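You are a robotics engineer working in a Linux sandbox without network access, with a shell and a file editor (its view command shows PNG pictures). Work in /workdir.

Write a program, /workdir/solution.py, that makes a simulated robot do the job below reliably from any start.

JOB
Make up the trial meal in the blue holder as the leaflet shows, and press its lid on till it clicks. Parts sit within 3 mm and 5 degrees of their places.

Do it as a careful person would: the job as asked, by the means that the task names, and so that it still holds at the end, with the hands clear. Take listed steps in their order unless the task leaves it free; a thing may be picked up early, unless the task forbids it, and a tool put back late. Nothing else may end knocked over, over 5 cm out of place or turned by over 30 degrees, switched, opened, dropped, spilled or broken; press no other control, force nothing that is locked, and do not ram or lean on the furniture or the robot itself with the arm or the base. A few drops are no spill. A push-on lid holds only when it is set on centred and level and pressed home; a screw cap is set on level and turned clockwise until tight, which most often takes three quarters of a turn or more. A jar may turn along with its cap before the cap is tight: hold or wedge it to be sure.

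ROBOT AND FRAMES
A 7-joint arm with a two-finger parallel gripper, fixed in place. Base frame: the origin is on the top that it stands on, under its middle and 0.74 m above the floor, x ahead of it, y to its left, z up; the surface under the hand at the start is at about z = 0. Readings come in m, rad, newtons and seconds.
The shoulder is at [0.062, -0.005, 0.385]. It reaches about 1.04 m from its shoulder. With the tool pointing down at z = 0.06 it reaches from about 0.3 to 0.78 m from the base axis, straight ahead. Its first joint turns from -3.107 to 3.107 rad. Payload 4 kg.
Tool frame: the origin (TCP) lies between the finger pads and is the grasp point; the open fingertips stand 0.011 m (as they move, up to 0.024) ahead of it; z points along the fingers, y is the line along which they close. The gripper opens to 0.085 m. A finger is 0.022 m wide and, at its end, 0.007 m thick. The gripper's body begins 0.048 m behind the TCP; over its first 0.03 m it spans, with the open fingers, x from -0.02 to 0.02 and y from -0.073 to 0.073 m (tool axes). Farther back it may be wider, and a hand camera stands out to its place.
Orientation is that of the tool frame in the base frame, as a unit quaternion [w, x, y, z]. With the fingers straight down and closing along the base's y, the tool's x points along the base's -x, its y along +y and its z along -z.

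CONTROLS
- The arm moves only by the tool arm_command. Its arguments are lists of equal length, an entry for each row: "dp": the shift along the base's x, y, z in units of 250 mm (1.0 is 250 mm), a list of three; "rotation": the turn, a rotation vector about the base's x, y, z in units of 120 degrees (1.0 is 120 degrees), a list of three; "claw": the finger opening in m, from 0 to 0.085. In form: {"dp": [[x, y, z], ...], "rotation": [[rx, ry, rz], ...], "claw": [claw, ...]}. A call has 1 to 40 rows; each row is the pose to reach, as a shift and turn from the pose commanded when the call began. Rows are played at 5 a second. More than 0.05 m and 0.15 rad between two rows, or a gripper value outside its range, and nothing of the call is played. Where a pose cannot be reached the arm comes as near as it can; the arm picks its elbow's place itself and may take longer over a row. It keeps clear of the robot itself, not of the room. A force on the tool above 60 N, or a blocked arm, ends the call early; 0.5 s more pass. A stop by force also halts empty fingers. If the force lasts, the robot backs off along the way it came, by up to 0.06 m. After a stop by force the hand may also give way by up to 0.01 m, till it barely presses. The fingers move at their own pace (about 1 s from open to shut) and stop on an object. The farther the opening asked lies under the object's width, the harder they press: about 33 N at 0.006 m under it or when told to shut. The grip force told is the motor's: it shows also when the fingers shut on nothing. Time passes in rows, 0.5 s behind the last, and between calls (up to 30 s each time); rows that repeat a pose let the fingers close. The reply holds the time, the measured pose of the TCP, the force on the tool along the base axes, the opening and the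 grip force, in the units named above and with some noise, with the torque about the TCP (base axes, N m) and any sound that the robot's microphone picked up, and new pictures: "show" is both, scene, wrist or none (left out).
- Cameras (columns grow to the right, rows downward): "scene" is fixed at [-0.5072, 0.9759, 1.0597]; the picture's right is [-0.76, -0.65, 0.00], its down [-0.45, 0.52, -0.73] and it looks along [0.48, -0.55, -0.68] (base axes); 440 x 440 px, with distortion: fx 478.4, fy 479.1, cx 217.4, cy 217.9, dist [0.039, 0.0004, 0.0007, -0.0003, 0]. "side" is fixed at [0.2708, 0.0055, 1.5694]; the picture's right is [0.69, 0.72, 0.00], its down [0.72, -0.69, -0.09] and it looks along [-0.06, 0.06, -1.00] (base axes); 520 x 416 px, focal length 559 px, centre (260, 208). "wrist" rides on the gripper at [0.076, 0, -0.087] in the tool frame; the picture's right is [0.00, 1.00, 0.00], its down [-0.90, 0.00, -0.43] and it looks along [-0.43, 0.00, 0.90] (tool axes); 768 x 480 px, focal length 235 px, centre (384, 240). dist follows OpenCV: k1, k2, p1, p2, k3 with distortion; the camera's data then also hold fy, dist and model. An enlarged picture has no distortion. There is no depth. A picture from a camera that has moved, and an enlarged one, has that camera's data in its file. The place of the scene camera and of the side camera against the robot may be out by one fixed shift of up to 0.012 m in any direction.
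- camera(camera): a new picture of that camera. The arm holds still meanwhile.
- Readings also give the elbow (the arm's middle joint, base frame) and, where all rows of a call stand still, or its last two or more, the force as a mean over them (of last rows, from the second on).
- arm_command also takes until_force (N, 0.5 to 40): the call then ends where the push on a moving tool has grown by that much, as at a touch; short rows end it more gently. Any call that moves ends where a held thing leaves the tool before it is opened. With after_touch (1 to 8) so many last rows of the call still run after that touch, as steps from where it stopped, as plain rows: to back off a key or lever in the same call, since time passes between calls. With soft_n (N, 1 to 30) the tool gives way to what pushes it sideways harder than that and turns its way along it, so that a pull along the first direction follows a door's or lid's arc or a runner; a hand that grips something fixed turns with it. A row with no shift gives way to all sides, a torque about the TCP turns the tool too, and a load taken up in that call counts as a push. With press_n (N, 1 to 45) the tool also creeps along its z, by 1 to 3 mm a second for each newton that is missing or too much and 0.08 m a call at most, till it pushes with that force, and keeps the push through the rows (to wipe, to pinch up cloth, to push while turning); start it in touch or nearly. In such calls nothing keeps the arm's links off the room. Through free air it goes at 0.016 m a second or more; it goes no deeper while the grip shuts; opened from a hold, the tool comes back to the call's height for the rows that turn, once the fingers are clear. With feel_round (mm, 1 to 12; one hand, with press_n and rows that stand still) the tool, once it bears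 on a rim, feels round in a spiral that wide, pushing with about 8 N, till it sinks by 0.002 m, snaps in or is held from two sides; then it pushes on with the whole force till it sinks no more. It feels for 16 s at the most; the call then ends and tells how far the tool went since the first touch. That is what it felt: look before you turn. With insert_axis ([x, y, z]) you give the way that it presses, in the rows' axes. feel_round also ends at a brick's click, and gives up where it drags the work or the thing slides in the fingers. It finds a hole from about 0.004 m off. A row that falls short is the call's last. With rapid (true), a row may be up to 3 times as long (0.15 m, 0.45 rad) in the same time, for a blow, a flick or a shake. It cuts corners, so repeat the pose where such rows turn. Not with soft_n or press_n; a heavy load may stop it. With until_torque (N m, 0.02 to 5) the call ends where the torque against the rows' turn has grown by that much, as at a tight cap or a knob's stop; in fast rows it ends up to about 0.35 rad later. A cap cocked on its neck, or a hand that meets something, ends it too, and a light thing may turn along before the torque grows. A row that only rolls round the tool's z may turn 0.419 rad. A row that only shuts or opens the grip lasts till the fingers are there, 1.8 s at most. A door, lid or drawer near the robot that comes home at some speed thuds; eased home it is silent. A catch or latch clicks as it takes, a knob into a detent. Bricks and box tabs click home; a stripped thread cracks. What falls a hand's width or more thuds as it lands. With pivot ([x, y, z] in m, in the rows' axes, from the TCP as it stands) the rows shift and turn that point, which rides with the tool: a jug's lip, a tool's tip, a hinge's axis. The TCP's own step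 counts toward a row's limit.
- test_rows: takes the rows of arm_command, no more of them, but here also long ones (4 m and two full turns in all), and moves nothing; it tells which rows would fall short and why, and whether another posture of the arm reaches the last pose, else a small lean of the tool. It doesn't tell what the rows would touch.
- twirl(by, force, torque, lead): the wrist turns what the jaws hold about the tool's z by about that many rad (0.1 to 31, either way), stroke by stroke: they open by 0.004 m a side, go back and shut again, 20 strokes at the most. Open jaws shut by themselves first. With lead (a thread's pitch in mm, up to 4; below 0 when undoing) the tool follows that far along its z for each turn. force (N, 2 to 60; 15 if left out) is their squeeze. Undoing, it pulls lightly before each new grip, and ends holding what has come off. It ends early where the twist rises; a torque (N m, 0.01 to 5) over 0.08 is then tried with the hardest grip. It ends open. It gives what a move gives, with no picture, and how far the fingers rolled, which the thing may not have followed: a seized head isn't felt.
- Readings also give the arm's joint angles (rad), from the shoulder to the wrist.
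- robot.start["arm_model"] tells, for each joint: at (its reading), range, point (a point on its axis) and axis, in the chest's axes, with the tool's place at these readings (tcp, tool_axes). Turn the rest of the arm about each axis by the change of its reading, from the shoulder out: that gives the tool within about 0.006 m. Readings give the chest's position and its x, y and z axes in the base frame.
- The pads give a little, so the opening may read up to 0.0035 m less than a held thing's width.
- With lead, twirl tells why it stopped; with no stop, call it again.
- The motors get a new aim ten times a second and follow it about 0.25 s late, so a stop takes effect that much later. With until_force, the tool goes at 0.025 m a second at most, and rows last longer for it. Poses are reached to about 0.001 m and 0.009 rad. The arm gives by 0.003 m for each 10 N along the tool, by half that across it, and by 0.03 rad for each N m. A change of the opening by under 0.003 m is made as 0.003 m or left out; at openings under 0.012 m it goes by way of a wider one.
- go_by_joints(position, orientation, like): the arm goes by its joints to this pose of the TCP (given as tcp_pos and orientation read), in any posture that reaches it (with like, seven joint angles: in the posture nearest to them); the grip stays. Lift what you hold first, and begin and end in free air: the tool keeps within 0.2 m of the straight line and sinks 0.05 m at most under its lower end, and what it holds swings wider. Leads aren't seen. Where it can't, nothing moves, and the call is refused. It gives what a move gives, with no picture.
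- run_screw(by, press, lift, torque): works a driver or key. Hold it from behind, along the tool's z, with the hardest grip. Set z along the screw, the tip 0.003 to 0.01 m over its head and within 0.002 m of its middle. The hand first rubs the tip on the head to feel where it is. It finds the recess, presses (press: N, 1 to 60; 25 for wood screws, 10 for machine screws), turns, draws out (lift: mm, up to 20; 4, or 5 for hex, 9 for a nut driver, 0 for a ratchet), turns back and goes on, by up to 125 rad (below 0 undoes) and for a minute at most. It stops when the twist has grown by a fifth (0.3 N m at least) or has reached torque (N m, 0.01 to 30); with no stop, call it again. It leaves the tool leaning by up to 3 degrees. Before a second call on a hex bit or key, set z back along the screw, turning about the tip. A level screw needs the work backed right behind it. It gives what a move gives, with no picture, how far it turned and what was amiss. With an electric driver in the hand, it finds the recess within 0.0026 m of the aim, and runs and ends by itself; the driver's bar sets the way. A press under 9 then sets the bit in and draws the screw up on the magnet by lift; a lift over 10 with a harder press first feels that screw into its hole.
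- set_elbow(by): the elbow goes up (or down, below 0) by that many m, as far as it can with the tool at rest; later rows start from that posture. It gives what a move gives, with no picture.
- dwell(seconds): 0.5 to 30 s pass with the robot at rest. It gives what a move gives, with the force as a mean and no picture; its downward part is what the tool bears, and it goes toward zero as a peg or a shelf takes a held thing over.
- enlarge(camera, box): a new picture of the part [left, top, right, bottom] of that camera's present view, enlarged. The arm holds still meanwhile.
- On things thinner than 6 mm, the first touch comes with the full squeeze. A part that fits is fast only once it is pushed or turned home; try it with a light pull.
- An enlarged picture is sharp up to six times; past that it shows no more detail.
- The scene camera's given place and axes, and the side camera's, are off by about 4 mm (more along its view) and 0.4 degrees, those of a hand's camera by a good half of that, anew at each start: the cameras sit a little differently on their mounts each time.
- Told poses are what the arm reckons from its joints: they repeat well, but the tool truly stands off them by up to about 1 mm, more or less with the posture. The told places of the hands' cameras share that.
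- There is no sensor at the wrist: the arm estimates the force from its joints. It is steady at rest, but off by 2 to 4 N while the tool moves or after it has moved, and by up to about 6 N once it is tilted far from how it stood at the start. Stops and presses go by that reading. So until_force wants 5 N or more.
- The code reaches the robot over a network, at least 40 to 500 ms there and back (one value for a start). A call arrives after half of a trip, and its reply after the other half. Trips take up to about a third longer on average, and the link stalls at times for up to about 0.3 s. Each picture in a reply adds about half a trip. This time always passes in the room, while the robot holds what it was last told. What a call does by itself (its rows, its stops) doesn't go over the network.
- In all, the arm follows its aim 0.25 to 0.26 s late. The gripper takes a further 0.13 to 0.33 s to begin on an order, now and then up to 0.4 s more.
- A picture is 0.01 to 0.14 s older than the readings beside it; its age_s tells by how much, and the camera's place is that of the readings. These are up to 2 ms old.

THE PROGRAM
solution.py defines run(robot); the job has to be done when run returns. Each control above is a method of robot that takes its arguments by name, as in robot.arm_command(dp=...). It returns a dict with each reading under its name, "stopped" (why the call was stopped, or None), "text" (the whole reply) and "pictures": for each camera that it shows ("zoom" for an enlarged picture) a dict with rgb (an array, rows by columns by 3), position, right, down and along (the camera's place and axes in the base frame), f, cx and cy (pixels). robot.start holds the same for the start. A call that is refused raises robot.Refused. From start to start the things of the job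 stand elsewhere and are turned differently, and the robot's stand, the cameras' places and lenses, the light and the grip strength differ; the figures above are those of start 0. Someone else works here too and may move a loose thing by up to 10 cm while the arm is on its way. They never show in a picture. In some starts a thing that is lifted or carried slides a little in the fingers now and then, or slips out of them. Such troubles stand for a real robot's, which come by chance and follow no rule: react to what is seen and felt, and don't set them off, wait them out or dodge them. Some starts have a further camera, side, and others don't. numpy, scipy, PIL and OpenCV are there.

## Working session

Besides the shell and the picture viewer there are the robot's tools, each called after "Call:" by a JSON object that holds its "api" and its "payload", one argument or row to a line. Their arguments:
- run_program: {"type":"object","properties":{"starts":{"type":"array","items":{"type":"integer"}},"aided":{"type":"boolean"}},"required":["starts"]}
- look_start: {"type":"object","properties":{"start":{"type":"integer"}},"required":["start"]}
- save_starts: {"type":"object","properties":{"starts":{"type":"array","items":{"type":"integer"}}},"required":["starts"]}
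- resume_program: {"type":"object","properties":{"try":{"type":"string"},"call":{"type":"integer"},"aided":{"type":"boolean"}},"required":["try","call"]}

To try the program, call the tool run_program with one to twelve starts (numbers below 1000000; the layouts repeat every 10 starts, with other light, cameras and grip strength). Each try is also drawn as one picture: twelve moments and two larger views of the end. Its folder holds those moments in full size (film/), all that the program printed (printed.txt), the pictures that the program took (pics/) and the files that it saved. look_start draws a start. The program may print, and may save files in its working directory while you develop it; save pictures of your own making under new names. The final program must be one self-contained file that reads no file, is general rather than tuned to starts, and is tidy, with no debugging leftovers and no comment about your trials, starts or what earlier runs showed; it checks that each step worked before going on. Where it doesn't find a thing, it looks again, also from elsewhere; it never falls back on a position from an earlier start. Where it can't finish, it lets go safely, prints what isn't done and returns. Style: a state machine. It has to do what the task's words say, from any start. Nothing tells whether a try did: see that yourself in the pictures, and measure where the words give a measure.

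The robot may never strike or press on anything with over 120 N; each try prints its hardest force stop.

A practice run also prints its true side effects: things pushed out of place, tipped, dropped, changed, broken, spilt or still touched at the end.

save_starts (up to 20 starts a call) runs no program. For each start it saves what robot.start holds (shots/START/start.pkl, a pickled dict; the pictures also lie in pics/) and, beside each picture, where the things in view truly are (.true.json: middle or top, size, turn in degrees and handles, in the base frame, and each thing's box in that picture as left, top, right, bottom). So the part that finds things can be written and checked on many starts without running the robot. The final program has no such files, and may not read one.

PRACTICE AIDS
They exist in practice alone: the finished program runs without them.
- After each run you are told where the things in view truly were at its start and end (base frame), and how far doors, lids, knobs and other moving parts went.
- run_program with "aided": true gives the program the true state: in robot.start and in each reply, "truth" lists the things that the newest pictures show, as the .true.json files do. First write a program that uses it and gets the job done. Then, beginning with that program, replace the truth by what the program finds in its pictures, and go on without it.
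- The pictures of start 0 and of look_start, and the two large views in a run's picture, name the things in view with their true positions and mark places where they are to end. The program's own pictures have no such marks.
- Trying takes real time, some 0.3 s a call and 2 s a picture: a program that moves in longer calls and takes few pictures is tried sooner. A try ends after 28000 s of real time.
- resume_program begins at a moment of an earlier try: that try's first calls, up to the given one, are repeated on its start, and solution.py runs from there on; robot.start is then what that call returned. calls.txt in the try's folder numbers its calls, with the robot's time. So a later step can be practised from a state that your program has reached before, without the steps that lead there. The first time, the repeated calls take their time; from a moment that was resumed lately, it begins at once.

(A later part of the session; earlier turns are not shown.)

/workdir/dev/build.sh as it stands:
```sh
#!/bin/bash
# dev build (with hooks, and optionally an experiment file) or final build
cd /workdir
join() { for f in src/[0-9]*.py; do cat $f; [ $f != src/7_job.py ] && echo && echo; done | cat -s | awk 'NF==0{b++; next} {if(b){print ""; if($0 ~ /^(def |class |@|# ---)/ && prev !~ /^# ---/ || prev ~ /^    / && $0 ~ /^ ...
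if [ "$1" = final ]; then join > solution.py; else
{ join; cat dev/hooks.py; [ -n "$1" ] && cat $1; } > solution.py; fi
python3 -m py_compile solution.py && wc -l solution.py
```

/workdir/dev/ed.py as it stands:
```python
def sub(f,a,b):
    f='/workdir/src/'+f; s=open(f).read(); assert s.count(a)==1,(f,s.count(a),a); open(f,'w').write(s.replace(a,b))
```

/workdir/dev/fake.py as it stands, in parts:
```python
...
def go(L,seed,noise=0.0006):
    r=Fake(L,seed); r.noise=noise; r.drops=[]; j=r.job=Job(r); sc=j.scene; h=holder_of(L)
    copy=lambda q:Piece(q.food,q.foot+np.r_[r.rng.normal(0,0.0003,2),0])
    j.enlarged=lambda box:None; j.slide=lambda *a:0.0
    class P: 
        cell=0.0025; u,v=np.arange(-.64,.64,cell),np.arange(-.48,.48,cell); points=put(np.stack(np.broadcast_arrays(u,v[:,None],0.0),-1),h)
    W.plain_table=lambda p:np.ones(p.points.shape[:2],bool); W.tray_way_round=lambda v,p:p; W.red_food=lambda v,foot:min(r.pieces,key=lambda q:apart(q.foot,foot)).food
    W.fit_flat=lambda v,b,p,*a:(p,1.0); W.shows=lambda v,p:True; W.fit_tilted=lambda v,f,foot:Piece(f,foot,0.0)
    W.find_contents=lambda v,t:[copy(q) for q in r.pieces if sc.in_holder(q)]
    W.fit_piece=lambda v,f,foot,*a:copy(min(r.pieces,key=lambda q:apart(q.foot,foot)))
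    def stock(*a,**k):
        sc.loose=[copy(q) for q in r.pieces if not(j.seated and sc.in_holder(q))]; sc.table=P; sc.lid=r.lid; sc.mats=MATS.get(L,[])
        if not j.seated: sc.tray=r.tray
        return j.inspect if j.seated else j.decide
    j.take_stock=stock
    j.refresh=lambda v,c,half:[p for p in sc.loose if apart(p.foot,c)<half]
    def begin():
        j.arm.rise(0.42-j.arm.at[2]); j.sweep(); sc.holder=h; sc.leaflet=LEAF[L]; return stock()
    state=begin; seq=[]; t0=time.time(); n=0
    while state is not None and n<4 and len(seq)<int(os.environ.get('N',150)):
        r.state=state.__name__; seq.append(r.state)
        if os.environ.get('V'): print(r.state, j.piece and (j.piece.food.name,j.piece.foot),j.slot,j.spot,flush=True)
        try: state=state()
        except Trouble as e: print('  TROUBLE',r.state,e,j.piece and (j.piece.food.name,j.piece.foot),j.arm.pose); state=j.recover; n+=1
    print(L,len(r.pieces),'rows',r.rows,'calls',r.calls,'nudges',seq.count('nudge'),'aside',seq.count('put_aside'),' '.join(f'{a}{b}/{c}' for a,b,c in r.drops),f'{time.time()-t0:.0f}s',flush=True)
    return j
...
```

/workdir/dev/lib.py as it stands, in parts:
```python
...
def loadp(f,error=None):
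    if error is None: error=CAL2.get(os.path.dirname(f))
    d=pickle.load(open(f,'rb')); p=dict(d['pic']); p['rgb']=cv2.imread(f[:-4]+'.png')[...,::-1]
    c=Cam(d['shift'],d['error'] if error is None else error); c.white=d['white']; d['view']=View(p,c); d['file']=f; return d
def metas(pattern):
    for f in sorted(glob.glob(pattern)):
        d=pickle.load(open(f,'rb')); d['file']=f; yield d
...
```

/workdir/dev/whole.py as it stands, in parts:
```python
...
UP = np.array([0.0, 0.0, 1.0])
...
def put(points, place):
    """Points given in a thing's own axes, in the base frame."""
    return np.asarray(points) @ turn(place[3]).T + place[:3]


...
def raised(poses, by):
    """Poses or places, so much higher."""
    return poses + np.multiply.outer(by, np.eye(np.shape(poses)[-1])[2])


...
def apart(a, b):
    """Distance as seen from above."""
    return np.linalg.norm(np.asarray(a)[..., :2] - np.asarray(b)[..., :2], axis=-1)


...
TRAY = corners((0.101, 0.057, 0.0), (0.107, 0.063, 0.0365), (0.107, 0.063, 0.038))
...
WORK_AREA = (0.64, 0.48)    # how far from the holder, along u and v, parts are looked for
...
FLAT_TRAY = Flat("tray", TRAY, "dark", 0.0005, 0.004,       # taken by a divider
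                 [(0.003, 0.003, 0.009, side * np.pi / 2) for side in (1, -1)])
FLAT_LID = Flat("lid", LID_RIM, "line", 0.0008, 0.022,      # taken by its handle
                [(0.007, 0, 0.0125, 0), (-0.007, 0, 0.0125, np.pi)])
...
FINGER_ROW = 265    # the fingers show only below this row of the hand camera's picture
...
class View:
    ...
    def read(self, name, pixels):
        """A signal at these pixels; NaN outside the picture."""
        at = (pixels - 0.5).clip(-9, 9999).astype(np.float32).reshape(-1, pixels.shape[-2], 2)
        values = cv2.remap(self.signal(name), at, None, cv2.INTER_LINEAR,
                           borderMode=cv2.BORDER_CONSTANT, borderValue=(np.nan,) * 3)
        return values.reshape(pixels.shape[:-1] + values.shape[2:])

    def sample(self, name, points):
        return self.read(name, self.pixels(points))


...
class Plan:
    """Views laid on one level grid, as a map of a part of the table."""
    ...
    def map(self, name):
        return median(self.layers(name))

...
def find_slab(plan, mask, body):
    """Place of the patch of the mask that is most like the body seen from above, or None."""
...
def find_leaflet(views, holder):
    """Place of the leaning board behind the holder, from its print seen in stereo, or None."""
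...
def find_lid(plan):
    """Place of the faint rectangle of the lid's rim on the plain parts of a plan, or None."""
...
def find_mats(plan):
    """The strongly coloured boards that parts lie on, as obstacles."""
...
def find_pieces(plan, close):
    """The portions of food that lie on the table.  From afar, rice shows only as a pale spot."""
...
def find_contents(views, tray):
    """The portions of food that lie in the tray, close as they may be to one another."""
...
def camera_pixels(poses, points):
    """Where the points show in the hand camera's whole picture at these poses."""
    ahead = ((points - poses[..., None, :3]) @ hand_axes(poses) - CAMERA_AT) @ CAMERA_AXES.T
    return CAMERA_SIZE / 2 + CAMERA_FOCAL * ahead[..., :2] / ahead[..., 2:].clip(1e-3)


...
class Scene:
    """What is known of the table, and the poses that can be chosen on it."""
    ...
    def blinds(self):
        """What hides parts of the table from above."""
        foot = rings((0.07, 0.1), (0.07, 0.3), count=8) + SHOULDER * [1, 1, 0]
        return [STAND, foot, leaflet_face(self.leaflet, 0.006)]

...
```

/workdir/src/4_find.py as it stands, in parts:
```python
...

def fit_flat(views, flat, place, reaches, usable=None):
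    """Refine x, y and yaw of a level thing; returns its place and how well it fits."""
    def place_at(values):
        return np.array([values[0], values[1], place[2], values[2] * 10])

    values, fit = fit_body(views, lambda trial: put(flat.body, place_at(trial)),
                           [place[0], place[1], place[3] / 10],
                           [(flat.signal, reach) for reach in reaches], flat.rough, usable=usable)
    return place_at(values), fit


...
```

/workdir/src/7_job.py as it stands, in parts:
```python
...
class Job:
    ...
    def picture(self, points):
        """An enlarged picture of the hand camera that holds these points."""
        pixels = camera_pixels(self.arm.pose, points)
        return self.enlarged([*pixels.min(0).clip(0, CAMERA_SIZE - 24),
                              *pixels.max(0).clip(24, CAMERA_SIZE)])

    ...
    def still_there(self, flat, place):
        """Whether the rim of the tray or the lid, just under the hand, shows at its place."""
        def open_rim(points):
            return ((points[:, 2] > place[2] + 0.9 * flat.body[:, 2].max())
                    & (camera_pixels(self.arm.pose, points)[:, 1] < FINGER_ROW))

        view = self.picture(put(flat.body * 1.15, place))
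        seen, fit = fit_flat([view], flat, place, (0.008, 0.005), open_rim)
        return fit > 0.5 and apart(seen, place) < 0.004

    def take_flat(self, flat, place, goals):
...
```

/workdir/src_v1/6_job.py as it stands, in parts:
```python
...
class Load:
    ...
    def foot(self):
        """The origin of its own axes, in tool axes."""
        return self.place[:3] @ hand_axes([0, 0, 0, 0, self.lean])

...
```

```bash
cd /workdir/dev; python3 - <<'E'
from ed import sub
f='4_find.py'
sub(f,'def fit_flat(views, flat, place, reaches, usable=None):','def fit_flat(views, flat, place, reaches):')
sub(f,'''[(flat.signal, reach) for reach in reaches], flat.rough, usable=usable)
    return place_at(values), fit
''','''[(flat.signal, reach) for reach in reaches], flat.rough)
    return place_at(values), fit


def rim_shows(view, flat, place, usable):
    """Whether an edge runs along each side of a flat thing's rim, as far as it is in sight."""
    rim = flat.body[-4:]
    for a, b in zip(rim, np.roll(rim, 1, 0)):
        across = np.outer(np.linspace(-0.008, 0.008, 33), np.cross(b - a, UP) / apart(a, b))
        points = put(np.linspace(a, b, 44)[2:-2, None] + across, place)
        profiles = np.where(usable(points), view.sample("line", points), np.nan)
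        profiles = profiles.reshape(8, 5, -1).mean(1)
        fine = profiles - ndimage.gaussian_filter1d(profiles, 3, mode="nearest")
        contrasts = np.ptp(fine[:, 6:-6], axis=1)
        if (contrasts < 0.025).sum() > 0.6 * np.isfinite(contrasts).sum():
            return False
    return True
''')
f='7_job.py'
sub(f,'''        """Whether the rim of the tray or the lid, just under the hand, shows at its place."""
        def open_rim(points):
            return ((points[:, 2] > place[2] + 0.9 * flat.body[:, 2].max())
                    & (camera_pixels(self.arm.pose, points)[:, 1] < FINGER_ROW))

        view = self.picture(put(flat.body * 1.15, place))
        seen, fit = fit_flat([view], flat, place, (0.008, 0.005), open_rim)
        return fit > 0.5 and apart(seen, place) < 0.004
''','''        """Whether the tray or the lid, just under the hand, shows at its place."""
        def past_fingers(points):
            return camera_pixels(self.arm.pose, points)[..., 1] < FINGER_ROW

        return rim_shows(self.picture(put(flat.body * 1.15, place)), flat, place, past_fingers)
''')
E
cat > t1.py <<'E'
from lib import *
for s in range(52,59):
  for st,flat,key in (('fetch_tray',FLAT_TRAY,'tray'),('fetch_lid',FLAT_LID,'lid')):
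    for m in metas(f'/workdir/runs/031_start{s}/p*_{st}.pkl'):
        if m['pose'][2]>0.12: continue
        d=loadp(m['file']); v=d['view']; place=d[key]
        us=lambda p: camera_pixels(d['pose'],p)[...,1]<FINGER_ROW
        out=[int(rim_shows(v,flat,place+np.r_[0.03*np.cos(a*np.pi/4),0.03*np.sin(a*np.pi/4),0,0],us)) for a in range(8)]
        print(s,key,rim_shows(v,flat,place,us),'passes when 3 cm off',out)
E
python3 -W error t1.py; sed -i 's/W.shows=lambda v,p:True;/W.shows=lambda v,p:True; W.rim_shows=lambda *a:True;/' fake.py; python3 b3.py 2>&1 | tail -12
```

```text
52 tray True passes when 3 cm off [1, 0, 1, 0, 0, 0, 1, 0]
52 lid True passes when 3 cm off [1, 0, 0, 0, 0, 0, 0, 0]
53 tray True passes when 3 cm off [0, 0, 1, 0, 0, 0, 1, 0]
53 lid True passes when 3 cm off [1, 0, 0, 0, 0, 0, 0, 0]
54 tray True passes when 3 cm off [1, 0, 1, 0, 1, 0, 1, 0]
54 tray True passes when 3 cm off [1, 0, 1, 0, 0, 0, 1, 0]
54 lid True passes when 3 cm off [1, 0, 0, 0, 0, 0, 0, 0]
55 tray True passes when 3 cm off [0, 1, 0, 0, 0, 1, 0, 0]
55 lid True passes when 3 cm off [0, 0, 0, 0, 0, 0, 0, 1]
56 tray False passes when 3 cm off [0, 0, 1, 1, 0, 0, 0, 0]
56 tray True passes when 3 cm off [0, 1, 0, 0, 0, 1, 0, 0]
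56 lid True passes when 3 cm off [0, 0, 0, 0, 0, 0, 0, 1]
57 tray True passes when 3 cm off [1, 1, 0, 0, 0, 1, 1, 1]
57 lid True passes when 3 cm off [0, 0, 0, 0, 0, 0, 0, 1]
58 tray True passes when 3 cm off [1, 0, 1, 0, 1, 0, 1, 0]
58 lid True passes when 3 cm off [1, 0, 0, 0, 0, 0, 0, 0]
Traceback (most recent call last):
  File "/workdir/dev/b3.py", line 15, in <module>
    tray,fit=fit_flat([v],TRAY,tr,'dark',(0.005,0.002))
             ~~~~~~~~^^^^^^^^^^^^^^^^^^^^^^^^^^^^^^^^^^
TypeError: fit_flat() takes 4 positional arguments but 5 were givenException ignored in: <_io.FileIO name='/workdir/src/1_head.py' mode='rb' closefd=True>
Traceback (most recent call last):
  File "/workdir/dev/lib.py", line 3, in <genexpr>
    src=''.join(open(f).read() for f in sorted(glob.glob('/workdir/src/[0-9]*.py')))
ResourceWarning: unclosed file <_io.TextIOWrapper name='/workdir/src/1_head.py' mode='r' encoding='UTF-8'>
Exception ignored in: <_io.FileIO name='/workdir/src/2_things.py' mode='rb' closefd=True>
Traceback (most recent call last):
  File "/workdir/dev/lib.py", line 3, in <genexpr>
    src=''.join(open(f).read() for f in sorted(glob.glob('/workdir/src/[0-9]*.py')))
ResourceWarning: unclosed file <_io.TextIOWrapper name='/workdir/src/2_things.py' mode='r' encoding='UTF-8'>
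Exception ignored in: <_io.FileIO name='/workdir/src/3_vision.py' mode='rb' closefd=True>
Traceback (most recent call last):
  File "/workdir/dev/lib.py", line 3, in <genexpr>
    src=''.join(open(f).read() for f in sorted(glob.glob('/workdir/src/[0-9]*.py')))
ResourceWarning: unclosed file <_io.TextIOWrapper name='/workdir/src/3_vision.py' mode='r' encoding='UTF-8'>
Exception ignored in: <_io.FileIO name='/workdir/src/4_find.py' mode='rb' closefd=True>
Traceback (most recent call last):
  File "/workdir/dev/lib.py", line 3, in <genexpr>
    src=''.join(open(f).read() for f in sorted(glob.glob('/workdir/src/[0-9]*.py')))
ResourceWarning: unclosed file <_io.TextIOWrapper name='/workdir/src/4_find.py' mode='r' encoding='UTF-8'>
Exception ignored in: <_io.FileIO name='/workdir/src/5_motion.py' mode='rb' closefd=True>
Traceback (most recent call last):
  File "/workdir/dev/lib.py", line 3, in <genexpr>
    src=''.join(open(f).read() for f in sorted(glob.glob('/workdir/src/[0-9]*.py')))
ResourceWarning: unclosed file <_io.TextIOWrapper name='/workdir/src/5_motion.py' mode='r' encoding='UTF-8'>
Exception ignored in: <_io.FileIO name='/workdir/src/6_plan.py' mode='rb' closefd=True>
Traceback (most recent call last):
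  File "/workdir/dev/lib.py", line 3, in <genexpr>
    src=''.join(open(f).read() for f in sorted(glob.glob('/workdir/src/[0-9]*.py')))
ResourceWarning: unclosed file <_io.TextIOWrapper name='/workdir/src/6_plan.py' mode='r' encoding='UTF-8'>
Exception ignored in: <_io.FileIO name='/workdir/src/7_job.py' mode='rb' closefd=True>
Traceback (most recent call last):
  File "/workdir/dev/lib.py", line 3, in <genexpr>
    src=''.join(open(f).read() for f in sorted(glob.glob('/workdir/src/[0-9]*.py')))
ResourceWarning: unclosed file <_io.TextIOWrapper name='/workdir/src/7_job.py' mode='r' encoding='UTF-8'>
Exception ignored in: <_io.FileIO name='/workdir/dev/whole.py' mode='wb' closefd=True>
Traceback (most recent call last):
  File "/workdir/dev/lib.py", line 4, in <module>
    open('/workdir/dev/whole.py','w').write(src)
ResourceWarning: unclosed file <_io.TextIOWrapper name='/workdir/dev/whole.py' mode='w' encoding='UTF-8'>
Exception ignored in: <_io.FileIO name='/workdir/dev/cal2.pkl' mode='rb' closefd=True>
Traceback (most recent call last):
  File "/workdir/dev/lib.py", line 26, in <module>
    CAL2=pickle.load(open('/workdir/dev/cal2.pkl','rb')) if os.path.exists('/workdir/dev/cal2.pkl') else {}
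ResourceWarning: unclosed file <_io.BufferedReader name='/workdir/dev/cal2.pkl'>
Exception ignored in: <_io.FileIO name='/workdir/runs/031_start52/p0042_fetch_tray.pkl' mode='rb' closefd=True>
Traceback (most recent call last):
  File "/workdir/dev/lib.py", line 33, in metas
    d=pickle.load(open(f,'rb')); d['file']=f; yield d
ResourceWarning: unclosed file <_io.BufferedReader name='/workdir/runs/031_start52/p0042_fetch_tray.pkl'>
Exception ignored in: <_io.FileIO name='/workdir/runs/031_start52/p0050_fetch_tray.pkl' mode='rb' closefd=True>
Traceback (most recent call last):
  File "/workdir/dev/lib.py", line 33, in metas
    d=pickle.load(open(f,'rb')); d['file']=f; yield d
ResourceWarning: unclosed file <_io.BufferedReader name='/workdir/runs/031_start52/p0050_fetch_tray.pkl'>
Exception ignored in: <_io.FileIO name='/workdir/runs/031_start52/p0050_fetch_tray.pkl' mode='rb' closefd=True>
Traceback (most recent call last):
  File "/workdir/dev/lib.py", line 29, in loadp
    d=pickle.load(open(f,'rb')); p=dict(d['pic']); p['rgb']=cv2.imread(f[:-4]+'.png')[...,::-1]
ResourceWarning: unclosed file <_io.BufferedReader name='/workdir/runs/031_start52/p0050_fetch_tray.pkl'>
Exception ignored in: <_io.FileIO name='/workdir/runs/031_start52/p0583_fetch_lid.pkl' mode='rb' closefd=True>
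Traceback (most recent call last):
  File "/workdir/dev/lib.py", line 33, in metas
    d=pickle.load(open(f,'rb')); d['file']=f; yield d
ResourceWarning: unclosed file <_io.BufferedReader name='/workdir/runs/031_start52/p0583_fetch_lid.pkl'>
Exception ignored in: <_io.FileIO name='/workdir/runs/031_start52/p0585_fetch_lid.pkl' mode='rb' closefd=True>
Traceback (most recent call last):
  File "/workdir/dev/lib.py", line 33, in metas
    d=pickle.load(open(f,'rb')); d['file']=f; yield d
ResourceWarning: unclosed file <_io.BufferedReader name='/workdir/runs/031_start52/p0585_fetch_lid.pkl'>
Exception ignored in: <_io.FileIO name='/workdir/runs/031_start52/p0588_fetch_lid.pkl' mode='rb' closefd=True>
Traceback (most recent call last):
  File "/workdir/dev/lib.py", line 33, in metas
    d=pickle.load(open(f,'rb')); d['file']=f; yield d
ResourceWarning: unclosed file <_io.BufferedReader name='/workdir/runs/031_start52/p0588_fetch_lid.pkl'>
Exception ignored in: <_io.FileIO name='/workdir/runs/031_start52/p0588_fetch_lid.pkl' mode='rb' closefd=True>
Traceback (most recent call last):
  File "/workdir/dev/lib.py", line 29, in loadp
    d=pickle.load(open(f,'rb')); p=dict(d['pic']); p['rgb']=cv2.imread(f[:-4]+'.png')[...,::-1]
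ResourceWarning: unclosed file <_io.BufferedReader name='/workdir/runs/031_start52/p0588_fetch_lid.pkl'>
Exception ignored in: <_io.FileIO name='/workdir/runs/031_start53/p0057_fetch_tray.pkl' mode='rb' closefd=True>
Traceback (most recent call last):
  File "/workdir/dev/lib.py", line 33, in metas
    d=pickle.load(open(f,'rb')); d['file']=f; yield d
ResourceWarning: unclosed file <_io.BufferedReader name='/workdir/runs/031_start53/p0057_fetch_tray.pkl'>
Exception ignored in: <_io.FileIO name='/workdir/runs/031_start53/p0060_fetch_tray.pkl' mode='rb' closefd=True>
Traceback (most recent call last):
  File "/workdir/dev/lib.py", line 33, in metas
    d=pickle.load(open(f,'rb')); d['file']=f; yield d
ResourceWarning: unclosed file <_io.BufferedReader name='/workdir/runs/031_start53/p0060_fetch_tray.pkl'>
Exception ignored in: <_io.FileIO name='/workdir/runs/031_start53/p0060_fetch_tray.pkl' mode='rb' closefd=True>
Traceback (most recent call last):
  File "/workdir/dev/lib.py", line 29, in loadp
    d=pickle.load(open(f,'rb')); p=dict(d['pic']); p['rgb']=cv2.imread(f[:-4]+'.png')[...,::-1]
ResourceWarning: unclosed file <_io.BufferedReader name='/workdir/runs/031_start53/p0060_fetch_tray.pkl'>
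Exception ignored in: <_io.FileIO name='/workdir/runs/031_start53/p0435_fetch_lid.pkl' mode='rb' closefd=True>
Traceback (most recent call last):
  File "/workdir/dev/lib.py", line 33, in metas
    d=pickle.load(open(f,'rb')); d['file']=f; yield d
ResourceWarning: unclosed file <_io.BufferedReader name='/workdir/runs/031_start53/p0435_fetch_lid.pkl'>
Exception ignored in: <_io.FileIO name='/workdir/runs/031_start53/p0437_fetch_lid.pkl' mode='rb' closefd=True>
Traceback (most recent call last):
  File "/workdir/dev/lib.py", line 33, in metas
    d=pickle.load(open(f,'rb')); d['file']=f; yield d
ResourceWarning: unclosed file <_io.BufferedReader name='/workdir/runs/031_start53/p0437_fetch_lid.pkl'>
Exception ignored in: <_io.FileIO name='/workdir/runs/031_start53/p0440_fetch_lid.pkl' mode='rb' closefd=True>
Traceback (most recent call last):
  File "/workdir/dev/lib.py", line 33, in metas
    d=pickle.load(open(f,'rb')); d['file']=f; yield d
ResourceWarning: unclosed file <_io.BufferedReader name='/workdir/runs/031_start53/p0440_fetch_lid.pkl'>
Exception ignored in: <_io.FileIO name='/workdir/runs/031_start53/p0440_fetch_lid.pkl' mode='rb' closefd=True>
Traceback (most recent call last):
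  File "/workdir/dev/lib.py", line 29, in loadp
    d=pickle.load(open(f,'rb')); p=dict(d['pic']); p['rgb']=cv2.imread(f[:-4]+'.png')[...,::-1]
ResourceWarning: unclosed file <_io.BufferedReader name='/workdir/runs/031_start53/p0440_fetch_lid.pkl'>
Exception ignored in: <_io.FileIO name='/workdir/runs/031_start54/p0040_fetch_tray.pkl' mode='rb' closefd=True>
Traceback (most recent call last):
  File "/workdir/dev/lib.py", line 33, in metas
    d=pickle.load(open(f,'rb')); d['file']=f; yield d
ResourceWarning: unclosed file <_io.BufferedReader name='/workdir/runs/031_start54/p0040_fetch_tray.pkl'>
Exception ignored in: <_io.FileIO name='/workdir/runs/031_start54/p0046_fetch_tray.pkl' mode='rb' closefd=True>
Traceback (most recent call last):
  File "/workdir/dev/lib.py", line 33, in metas
    d=pickle.load(open(f,'rb')); d['file']=f; yield d
ResourceWarning: unclosed file <_io.BufferedReader name='/workdir/runs/031_start54/p0046_fetch_tray.pkl'>
Exception ignored in: <_io.FileIO name='/workdir/runs/031_start54/p0046_fetch_tray.pkl' mode='rb' closefd=True>
Traceback (most recent call last):
  File "/workdir/dev/lib.py", line 29, in loadp
    d=pickle.load(open(f,'rb')); p=dict(d['pic']); p['rgb']=cv2.imread(f[:-4]+'.png')[...,::-1]
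ResourceWarning: unclosed file <_io.BufferedReader name='/workdir/runs/031_start54/p0046_fetch_tray.pkl'>
Exception ignored in: <_io.FileIO name='/workdir/runs/031_start54/p0076_fetch_tray.pkl' mode='rb' closefd=True>
Traceback (most recent call last):
  File "/workdir/dev/lib.py", line 33, in metas
    d=pickle.load(open(f,'rb')); d['file']=f; yield d
ResourceWarning: unclosed file <_io.BufferedReader name='/workdir/runs/031_start54/p0076_fetch_tray.pkl'>
Exception ignored in: <_io.FileIO name='/workdir/runs/031_start54/p0082_fetch_tray.pkl' mode='rb' closefd=True>
Traceback (most recent call last):
  File "/workdir/dev/lib.py", line 33, in metas
    d=pickle.load(open(f,'rb')); d['file']=f; yield d
ResourceWarning: unclosed file <_io.BufferedReader name='/workdir/runs/031_start54/p0082_fetch_tray.pkl'>
Exception ignored in: <_io.FileIO name='/workdir/runs/031_start54/p0082_fetch_tray.pkl' mode='rb' closefd=True>
Traceback (most recent call last):
  File "/workdir/dev/lib.py", line 29, in loadp
    d=pickle.load(open(f,'rb')); p=dict(d['pic']); p['rgb']=cv2.imread(f[:-4]+'.png')[...,::-1]
ResourceWarning: unclosed file <_io.BufferedReader name='/workdir/runs/031_start54/p0082_fetch_tray.pkl'>
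Exception ignored in: <_io.FileIO name='/workdir/runs/031_start54/p0401_fetch_lid.pkl' mode='rb' closefd=True>
Traceback (most recent call last):
  File "/workdir/dev/lib.py", line 33, in metas
    d=pickle.load(open(f,'rb')); d['file']=f; yield d
ResourceWarning: unclosed file <_io.BufferedReader name='/workdir/runs/031_start54/p0401_fetch_lid.pkl'>
Exception ignored in: <_io.FileIO name='/workdir/runs/031_start54/p0403_fetch_lid.pkl' mode='rb' closefd=True>
Traceback (most recent call last):
  File "/workdir/dev/lib.py", line 33, in metas
    d=pickle.load(open(f,'rb')); d['file']=f; yield d
ResourceWarning: unclosed file <_io.BufferedReader name='/workdir/runs/031_start54/p0403_fetch_lid.pkl'>
Exception ignored in: <_io.FileIO name='/workdir/runs/031_start54/p0406_fetch_lid.pkl' mode='rb' closefd=True>
Traceback (most recent call last):
  File "/workdir/dev/lib.py", line 33, in metas
    d=pickle.load(open(f,'rb')); d['file']=f; yield d
ResourceWarning: unclosed file <_io.BufferedReader name='/workdir/runs/031_start54/p0406_fetch_lid.pkl'>
Exception ignored in: <_io.FileIO name='/workdir/runs/031_start54/p0406_fetch_lid.pkl' mode='rb' closefd=True>
Traceback (most recent call last):
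  File "/workdir/dev/lib.py", line 29, in loadp
    d=pickle.load(open(f,'rb')); p=dict(d['pic']); p['rgb']=cv2.imread(f[:-4]+'.png')[...,::-1]
ResourceWarning: unclosed file <_io.BufferedReader name='/workdir/runs/031_start54/p0406_fetch_lid.pkl'>
Exception ignored in: <_io.FileIO name='/workdir/runs/031_start55/p0039_fetch_tray.pkl' mode='rb' closefd=True>
Traceback (most recent call last):
  File "/workdir/dev/lib.py", line 33, in metas
    d=pickle.load(open(f,'rb')); d['file']=f; yield d
ResourceWarning: unclosed file <_io.BufferedReader name='/workdir/runs/031_start55/p0039_fetch_tray.pkl'>
Exception ignored in: <_io.FileIO name='/workdir/runs/031_start55/p0044_fetch_tray.pkl' mode='rb' closefd=True>
Traceback (most recent call last):
  File "/workdir/dev/lib.py", line 33, in metas
    d=pickle.load(open(f,'rb')); d['file']=f; yield d
ResourceWarning: unclosed file <_io.BufferedReader name='/workdir/runs/031_start55/p0044_fetch_tray.pkl'>
Exception ignored in: <_io.FileIO name='/workdir/runs/031_start55/p0044_fetch_tray.pkl' mode='rb' closefd=True>
Traceback (most recent call last):
  File "/workdir/dev/lib.py", line 29, in loadp
    d=pickle.load(open(f,'rb')); p=dict(d['pic']); p['rgb']=cv2.imread(f[:-4]+'.png')[...,::-1]
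ResourceWarning: unclosed file <_io.BufferedReader name='/workdir/runs/031_start55/p0044_fetch_tray.pkl'>
Exception ignored in: <_io.FileIO name='/workdir/runs/031_start55/p0403_fetch_lid.pkl' mode='rb' closefd=True>
Traceback (most recent call last):
  File "/workdir/dev/lib.py", line 33, in metas
    d=pickle.load(open(f,'rb')); d['file']=f; yield d
ResourceWarning: unclosed file <_io.BufferedReader name='/workdir/runs/031_start55/p0403_fetch_lid.pkl'>
Exception ignored in: <_io.FileIO name='/workdir/runs/031_start55/p0405_fetch_lid.pkl' mode='rb' closefd=True>
Traceback (most recent call last):
  File "/workdir/dev/lib.py", line 33, in metas
    d=pickle.load(open(f,'rb')); d['file']=f; yield d
ResourceWarning: unclosed file <_io.BufferedReader name='/workdir/runs/031_start55/p0405_fetch_lid.pkl'>
Exception ignored in: <_io.FileIO name='/workdir/runs/031_start55/p0414_fetch_lid.pkl' mode='rb' closefd=True>
Traceback (most recent call last):
  File "/workdir/dev/lib.py", line 33, in metas
    d=pickle.load(open(f,'rb')); d['file']=f; yield d
ResourceWarning: unclosed file <_io.BufferedReader name='/workdir/runs/031_start55/p0414_fetch_lid.pkl'>
Exception ignored in: <_io.FileIO name='/workdir/runs/031_start55/p0414_fetch_lid.pkl' mode='rb' closefd=True>
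Traceback (most recent call last):
  File "/workdir/dev/lib.py", line 29, in loadp
    d=pickle.load(open(f,'rb')); p=dict(d['pic']); p['rgb']=cv2.imread(f[:-4]+'.png')[...,::-1]
ResourceWarning: unclosed file <_io.BufferedReader name='/workdir/runs/031_start55/p0414_fetch_lid.pkl'>
Exception ignored in: <_io.FileIO name='/workdir/runs/031_start56/p0041_fetch_tray.pkl' mode='rb' closefd=True>
Traceback (most recent call last):
  File "/workdir/dev/lib.py", line 33, in metas
    d=pickle.load(open(f,'rb')); d['file']=f; yield d
ResourceWarning: unclosed file <_io.BufferedReader name='/workdir/runs/031_start56/p0041_fetch_tray.pkl'>
Exception ignored in: <_io.FileIO name='/workdir/runs/031_start56/p0049_fetch_tray.pkl' mode='rb' closefd=True>
Traceback (most recent call last):
  File "/workdir/dev/lib.py", line 33, in metas
    d=pickle.load(open(f,'rb')); d['file']=f; yield d
ResourceWarning: unclosed file <_io.BufferedReader name='/workdir/runs/031_start56/p0049_fetch_tray.pkl'>
Exception ignored in: <_io.FileIO name='/workdir/runs/031_start56/p0049_fetch_tray.pkl' mode='rb' closefd=True>
Traceback (most recent call last):
  File "/workdir/dev/lib.py", line 29, in loadp
    d=pickle.load(open(f,'rb')); p=dict(d['pic']); p['rgb']=cv2.imread(f[:-4]+'.png')[...,::-1]
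ResourceWarning: unclosed file <_io.BufferedReader name='/workdir/runs/031_start56/p0049_fetch_tray.pkl'>
Exception ignored in: <_io.FileIO name='/workdir/runs/031_start56/p0078_fetch_tray.pkl' mode='rb' closefd=True>
Traceback (most recent call last):
  File "/workdir/dev/lib.py", line 33, in metas
    d=pickle.load(open(f,'rb')); d['file']=f; yield d
ResourceWarning: unclosed file <_io.BufferedReader name='/workdir/runs/031_start56/p0078_fetch_tray.pkl'>
Exception ignored in: <_io.FileIO name='/workdir/runs/031_start56/p0081_fetch_tray.pkl' mode='rb' closefd=True>
Traceback (most recent call last):
  File "/workdir/dev/lib.py", line 33, in metas
    d=pickle.load(open(f,'rb')); d['file']=f; yield d
ResourceWarning: unclosed file <_io.BufferedReader name='/workdir/runs/031_start56/p0081_fetch_tray.pkl'>
Exception ignored in: <_io.FileIO name='/workdir/runs/031_start56/p0081_fetch_tray.pkl' mode='rb' closefd=True>
Traceback (most recent call last):
  File "/workdir/dev/lib.py", line 29, in loadp
    d=pickle.load(open(f,'rb')); p=dict(d['pic']); p['rgb']=cv2.imread(f[:-4]+'.png')[...,::-1]
ResourceWarning: unclosed file <_io.BufferedReader name='/workdir/runs/031_start56/p0081_fetch_tray.pkl'>
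Exception ignored in: <_io.FileIO name='/workdir/runs/031_start56/p0451_fetch_lid.pkl' mode='rb' closefd=True>
Traceback (most recent call last):
  File "/workdir/dev/lib.py", line 33, in metas
    d=pickle.load(open(f,'rb')); d['file']=f; yield d
ResourceWarning: unclosed file <_io.BufferedReader name='/workdir/runs/031_start56/p0451_fetch_lid.pkl'>
Exception ignored in: <_io.FileIO name='/workdir/runs/031_start56/p0453_fetch_lid.pkl' mode='rb' closefd=True>
Traceback (most recent call last):
  File "/workdir/dev/lib.py", line 33, in metas
    d=pickle.load(open(f,'rb')); d['file']=f; yield d
ResourceWarning: unclosed file <_io.BufferedReader name='/workdir/runs/031_start56/p0453_fetch_lid.pkl'>
Exception ignored in: <_io.FileIO name='/workdir/runs/031_start56/p0456_fetch_lid.pkl' mode='rb' closefd=True>
Traceback (most recent call last):
  File "/workdir/dev/lib.py", line 33, in metas
    d=pickle.load(open(f,'rb')); d['file']=f; yield d
ResourceWarning: unclosed file <_io.BufferedReader name='/workdir/runs/031_start56/p0456_fetch_lid.pkl'>
Exception ignored in: <_io.FileIO name='/workdir/runs/031_start56/p0456_fetch_lid.pkl' mode='rb' closefd=True>
Traceback (most recent call last):
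  File "/workdir/dev/lib.py", line 29, in loadp
    d=pickle.load(open(f,'rb')); p=dict(d['pic']); p['rgb']=cv2.imread(f[:-4]+'.png')[...,::-1]
ResourceWarning: unclosed file <_io.BufferedReader name='/workdir/runs/031_start56/p0456_fetch_lid.pkl'>
Exception ignored in: <_io.FileIO name='/workdir/runs/031_start57/p0042_fetch_tray.pkl' mode='rb' closefd=True>
Traceback (most recent call last):
  File "/workdir/dev/lib.py", line 33, in metas
    d=pickle.load(open(f,'rb')); d['file']=f; yield d
ResourceWarning: unclosed file <_io.BufferedReader name='/workdir/runs/031_start57/p0042_fetch_tray.pkl'>
Exception ignored in: <_io.FileIO name='/workdir/runs/031_start57/p0045_fetch_tray.pkl' mode='rb' closefd=True>
Traceback (most recent call last):
  File "/workdir/dev/lib.py", line 33, in metas
    d=pickle.load(open(f,'rb')); d['file']=f; yield d
ResourceWarning: unclosed file <_io.BufferedReader name='/workdir/runs/031_start57/p0045_fetch_tray.pkl'>
Exception ignored in: <_io.FileIO name='/workdir/runs/031_start57/p0045_fetch_tray.pkl' mode='rb' closefd=True>
Traceback (most recent call last):
  File "/workdir/dev/lib.py", line 29, in loadp
    d=pickle.load(open(f,'rb')); p=dict(d['pic']); p['rgb']=cv2.imread(f[:-4]+'.png')[...,::-1]
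ResourceWarning: unclosed file <_io.BufferedReader name='/workdir/runs/031_start57/p0045_fetch_tray.pkl'>
Exception ignored in: <_io.FileIO name='/workdir/runs/031_start57/p0400_fetch_lid.pkl' mode='rb' closefd=True>
Traceback (most recent call last):
  File "/workdir/dev/lib.py", line 33, in metas
    d=pickle.load(open(f,'rb')); d['file']=f; yield d
ResourceWarning: unclosed file <_io.BufferedReader name='/workdir/runs/031_start57/p0400_fetch_lid.pkl'>
Exception ignored in: <_io.FileIO name='/workdir/runs/031_start57/p0402_fetch_lid.pkl' mode='rb' closefd=True>
Traceback (most recent call last):
  File "/workdir/dev/lib.py", line 33, in metas
    d=pickle.load(open(f,'rb')); d['file']=f; yield d
ResourceWarning: unclosed file <_io.BufferedReader name='/workdir/runs/031_start57/p0402_fetch_lid.pkl'>
Exception ignored in: <_io.FileIO name='/workdir/runs/031_start57/p0410_fetch_lid.pkl' mode='rb' closefd=True>
Traceback (most recent call last):
  File "/workdir/dev/lib.py", line 33, in metas
    d=pickle.load(open(f,'rb')); d['file']=f; yield d
ResourceWarning: unclosed file <_io.BufferedReader name='/workdir/runs/031_start57/p0410_fetch_lid.pkl'>
Exception ignored in: <_io.FileIO name='/workdir/runs/031_start57/p0410_fetch_lid.pkl' mode='rb' closefd=True>
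Traceback (most recent call last):
  File "/workdir/dev/lib.py", line 29, in loadp
    d=pickle.load(open(f,'rb')); p=dict(d['pic']); p['rgb']=cv2.imread(f[:-4]+'.png')[...,::-1]
ResourceWarning: unclosed file <_io.BufferedReader name='/workdir/runs/031_start57/p0410_fetch_lid.pkl'>
Exception ignored in: <_io.FileIO name='/workdir/runs/031_start58/p0042_fetch_tray.pkl' mode='rb' closefd=True>
Traceback (most recent call last):
  File "/workdir/dev/lib.py", line 33, in metas
    d=pickle.load(open(f,'rb')); d['file']=f; yield d
ResourceWarning: unclosed file <_io.BufferedReader name='/workdir/runs/031_start58/p0042_fetch_tray.pkl'>
Exception ignored in: <_io.FileIO name='/workdir/runs/031_start58/p0047_fetch_tray.pkl' mode='rb' closefd=True>
Traceback (most recent call last):
  File "/workdir/dev/lib.py", line 33, in metas
    d=pickle.load(open(f,'rb')); d['file']=f; yield d
ResourceWarning: unclosed file <_io.BufferedReader name='/workdir/runs/031_start58/p0047_fetch_tray.pkl'>
Exception ignored in: <_io.FileIO name='/workdir/runs/031_start58/p0047_fetch_tray.pkl' mode='rb' closefd=True>
Traceback (most recent call last):
  File "/workdir/dev/lib.py", line 29, in loadp
    d=pickle.load(open(f,'rb')); p=dict(d['pic']); p['rgb']=cv2.imread(f[:-4]+'.png')[...,::-1]
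ResourceWarning: unclosed file <_io.BufferedReader name='/workdir/runs/031_start58/p0047_fetch_tray.pkl'>
Exception ignored in: <_io.FileIO name='/workdir/runs/031_start58/p0516_fetch_lid.pkl' mode='rb' closefd=True>
Traceback (most recent call last):
  File "/workdir/dev/lib.py", line 33, in metas
    d=pickle.load(open(f,'rb')); d['file']=f; yield d
ResourceWarning: unclosed file <_io.BufferedReader name='/workdir/runs/031_start58/p0516_fetch_lid.pkl'>
Exception ignored in: <_io.FileIO name='/workdir/runs/031_start58/p0518_fetch_lid.pkl' mode='rb' closefd=True>
Traceback (most recent call last):
  File "/workdir/dev/lib.py", line 33, in metas
    d=pickle.load(open(f,'rb')); d['file']=f; yield d
ResourceWarning: unclosed file <_io.BufferedReader name='/workdir/runs/031_start58/p0518_fetch_lid.pkl'>
Exception ignored in: <_io.FileIO name='/workdir/runs/031_start58/p0521_fetch_lid.pkl' mode='rb' closefd=True>
Traceback (most recent call last):
  File "/workdir/dev/lib.py", line 33, in metas
    d=pickle.load(open(f,'rb')); d['file']=f; yield d
ResourceWarning: unclosed file <_io.BufferedReader name='/workdir/runs/031_start58/p0521_fetch_lid.pkl'>
Exception ignored in: <_io.FileIO name='/workdir/runs/031_start58/p0521_fetch_lid.pkl' mode='rb' closefd=True>
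Traceback (most recent call last):
  File "/workdir/dev/lib.py", line 29, in loadp
    d=pickle.load(open(f,'rb')); p=dict(d['pic']); p['rgb']=cv2.imread(f[:-4]+'.png')[...,::-1]
ResourceWarning: unclosed file <_io.BufferedReader name='/workdir/runs/031_start58/p0521_fetch_lid.pkl'>
```

```bash
cd /workdir/dev; cat ../src_v2/[0-9]*.py > old_whole.py; cat > t1.py <<'E'
from lib import *
import old_whole as O, whole as W, ast, collections
for s in (52,55):
    ds=[loadp(m['file']) for m in list(metas(f'/workdir/runs/031_start{s}/p*_begin.pkl'))[:11]]
    last=list(metas(f'/workdir/runs/031_start{s}/p*_inspect.pkl'))
    views=[d['view'] for d in ds]; h=last[0]['holder']; sc=Scene(holder=h,leaflet=last[0]['leaflet'])
    for v in views: v.camera.white=last[0]['white']; v.camera.error=last[0]['error']
    t,p=(Plan(views,raised(h,z),WORK_AREA,0.0025,sc.blinds()) for z in (0.005,0.024))
    for M in (O,W):
        print(M.find_lid(t),[m.centre for m in M.find_mats(t)],M.find_slab(p,p.map('dark')>0.72,TRAY),M.find_leaflet(views,h),len(M.find_pieces(p,False)))
        d=loadp(last[-1]['file']); print(np.array([q.foot[:2] for q in M.find_contents([d['view']],d['tray'])]).sum(0))
src=open('whole.py').read(); tree=ast.parse(src)
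names=collections.Counter([n.id for n in ast.walk(tree) if isinstance(n,ast.Name) and isinstance(n.ctx,ast.Load)]+[n.attr for n in ast.walk(tree) if isinstance(n,ast.Attribute) and isinstance(n.ctx,ast.Load)])
defs={n.name for n in ast.walk(tree) if isinstance(n,(ast.FunctionDef,ast.ClassDef))}|{n.id for n in ast.walk(tree) if isinstance(n,ast.Name) and isinstance(n.ctx,ast.Store)}|{n.attr for n in ast.walk(tree) if isinstance(n,ast.Attribute) and isinstance(n.ctx,ast.Store)}|{a.name for n in ast.walk(tree) if isinstance(n,(ast.Import,ast.ImportFrom)) for a in n.names}
print('unused',[d for d in defs if not names[d]])
for f in ast.walk(tree):
    if isinstance(f,ast.FunctionDef):
        used={n.id for n in ast.walk(f) if isinstance(n,ast.Name) and isinstance(n.ctx,ast.Load)}
        st={n.id for n in ast.walk(f) if isinstance(n,ast.Name) and isinstance(n.ctx,ast.Store)}|{a.arg for a in f.args.args}
        if st-used-{'_','self'}: print(f.name,st-used-{'_','self'})
E
python3 t1.py 2>&1 | tail -30; cd ..; dev/build.sh final; awk 'length>100' solution.py; grep -n -i "trial\|start [0-9]\|debug\|truth" solution.py
```

```text
[ 0.29  -0.037  0.     6.214] [array([0.298, 0.609, 0.   ])] [0.288 0.447 0.    0.001] [0.473 0.197 0.    4.591] 16
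[3.385 2.949]
[ 0.29  -0.037  0.     6.214] [array([0.298, 0.609, 0.   ])] [0.288 0.447 0.    0.001] [0.473 0.197 0.    4.591] 16
[3.385 2.949]
[ 0.264 -0.165  0.     5.496] [array([-0.311, -0.069,  0.   ]), array([0.686, 0.274, 0.   ]), array([ 0.178, -0.295,  0.   ])] [0.495 0.236 0.    2.39 ] [ 0.498 -0.175  0.     3.733] 14
[5.459 0.693]
[ 0.264 -0.165  0.     5.496] [array([-0.311, -0.069,  0.   ]), array([0.686, 0.274, 0.   ]), array([ 0.178, -0.295,  0.   ])] [0.495 0.236 0.    2.39 ] [ 0.498 -0.175  0.     3.733] 14
[5.459 0.693]
unused ['_', 'numpy', 'run', '__init__']
1801 solution.py
1:"""Make up the trial meal in the blue holder and press its lid on.
344:    def misfits(trial):
345:        body = shape(trial)
347:                              + [prior(trial) if prior else [], (trial - guess) / 0.02])
462:    values, fit = fit_body(views, lambda trial: put(flat.body, place_at(trial)),
```

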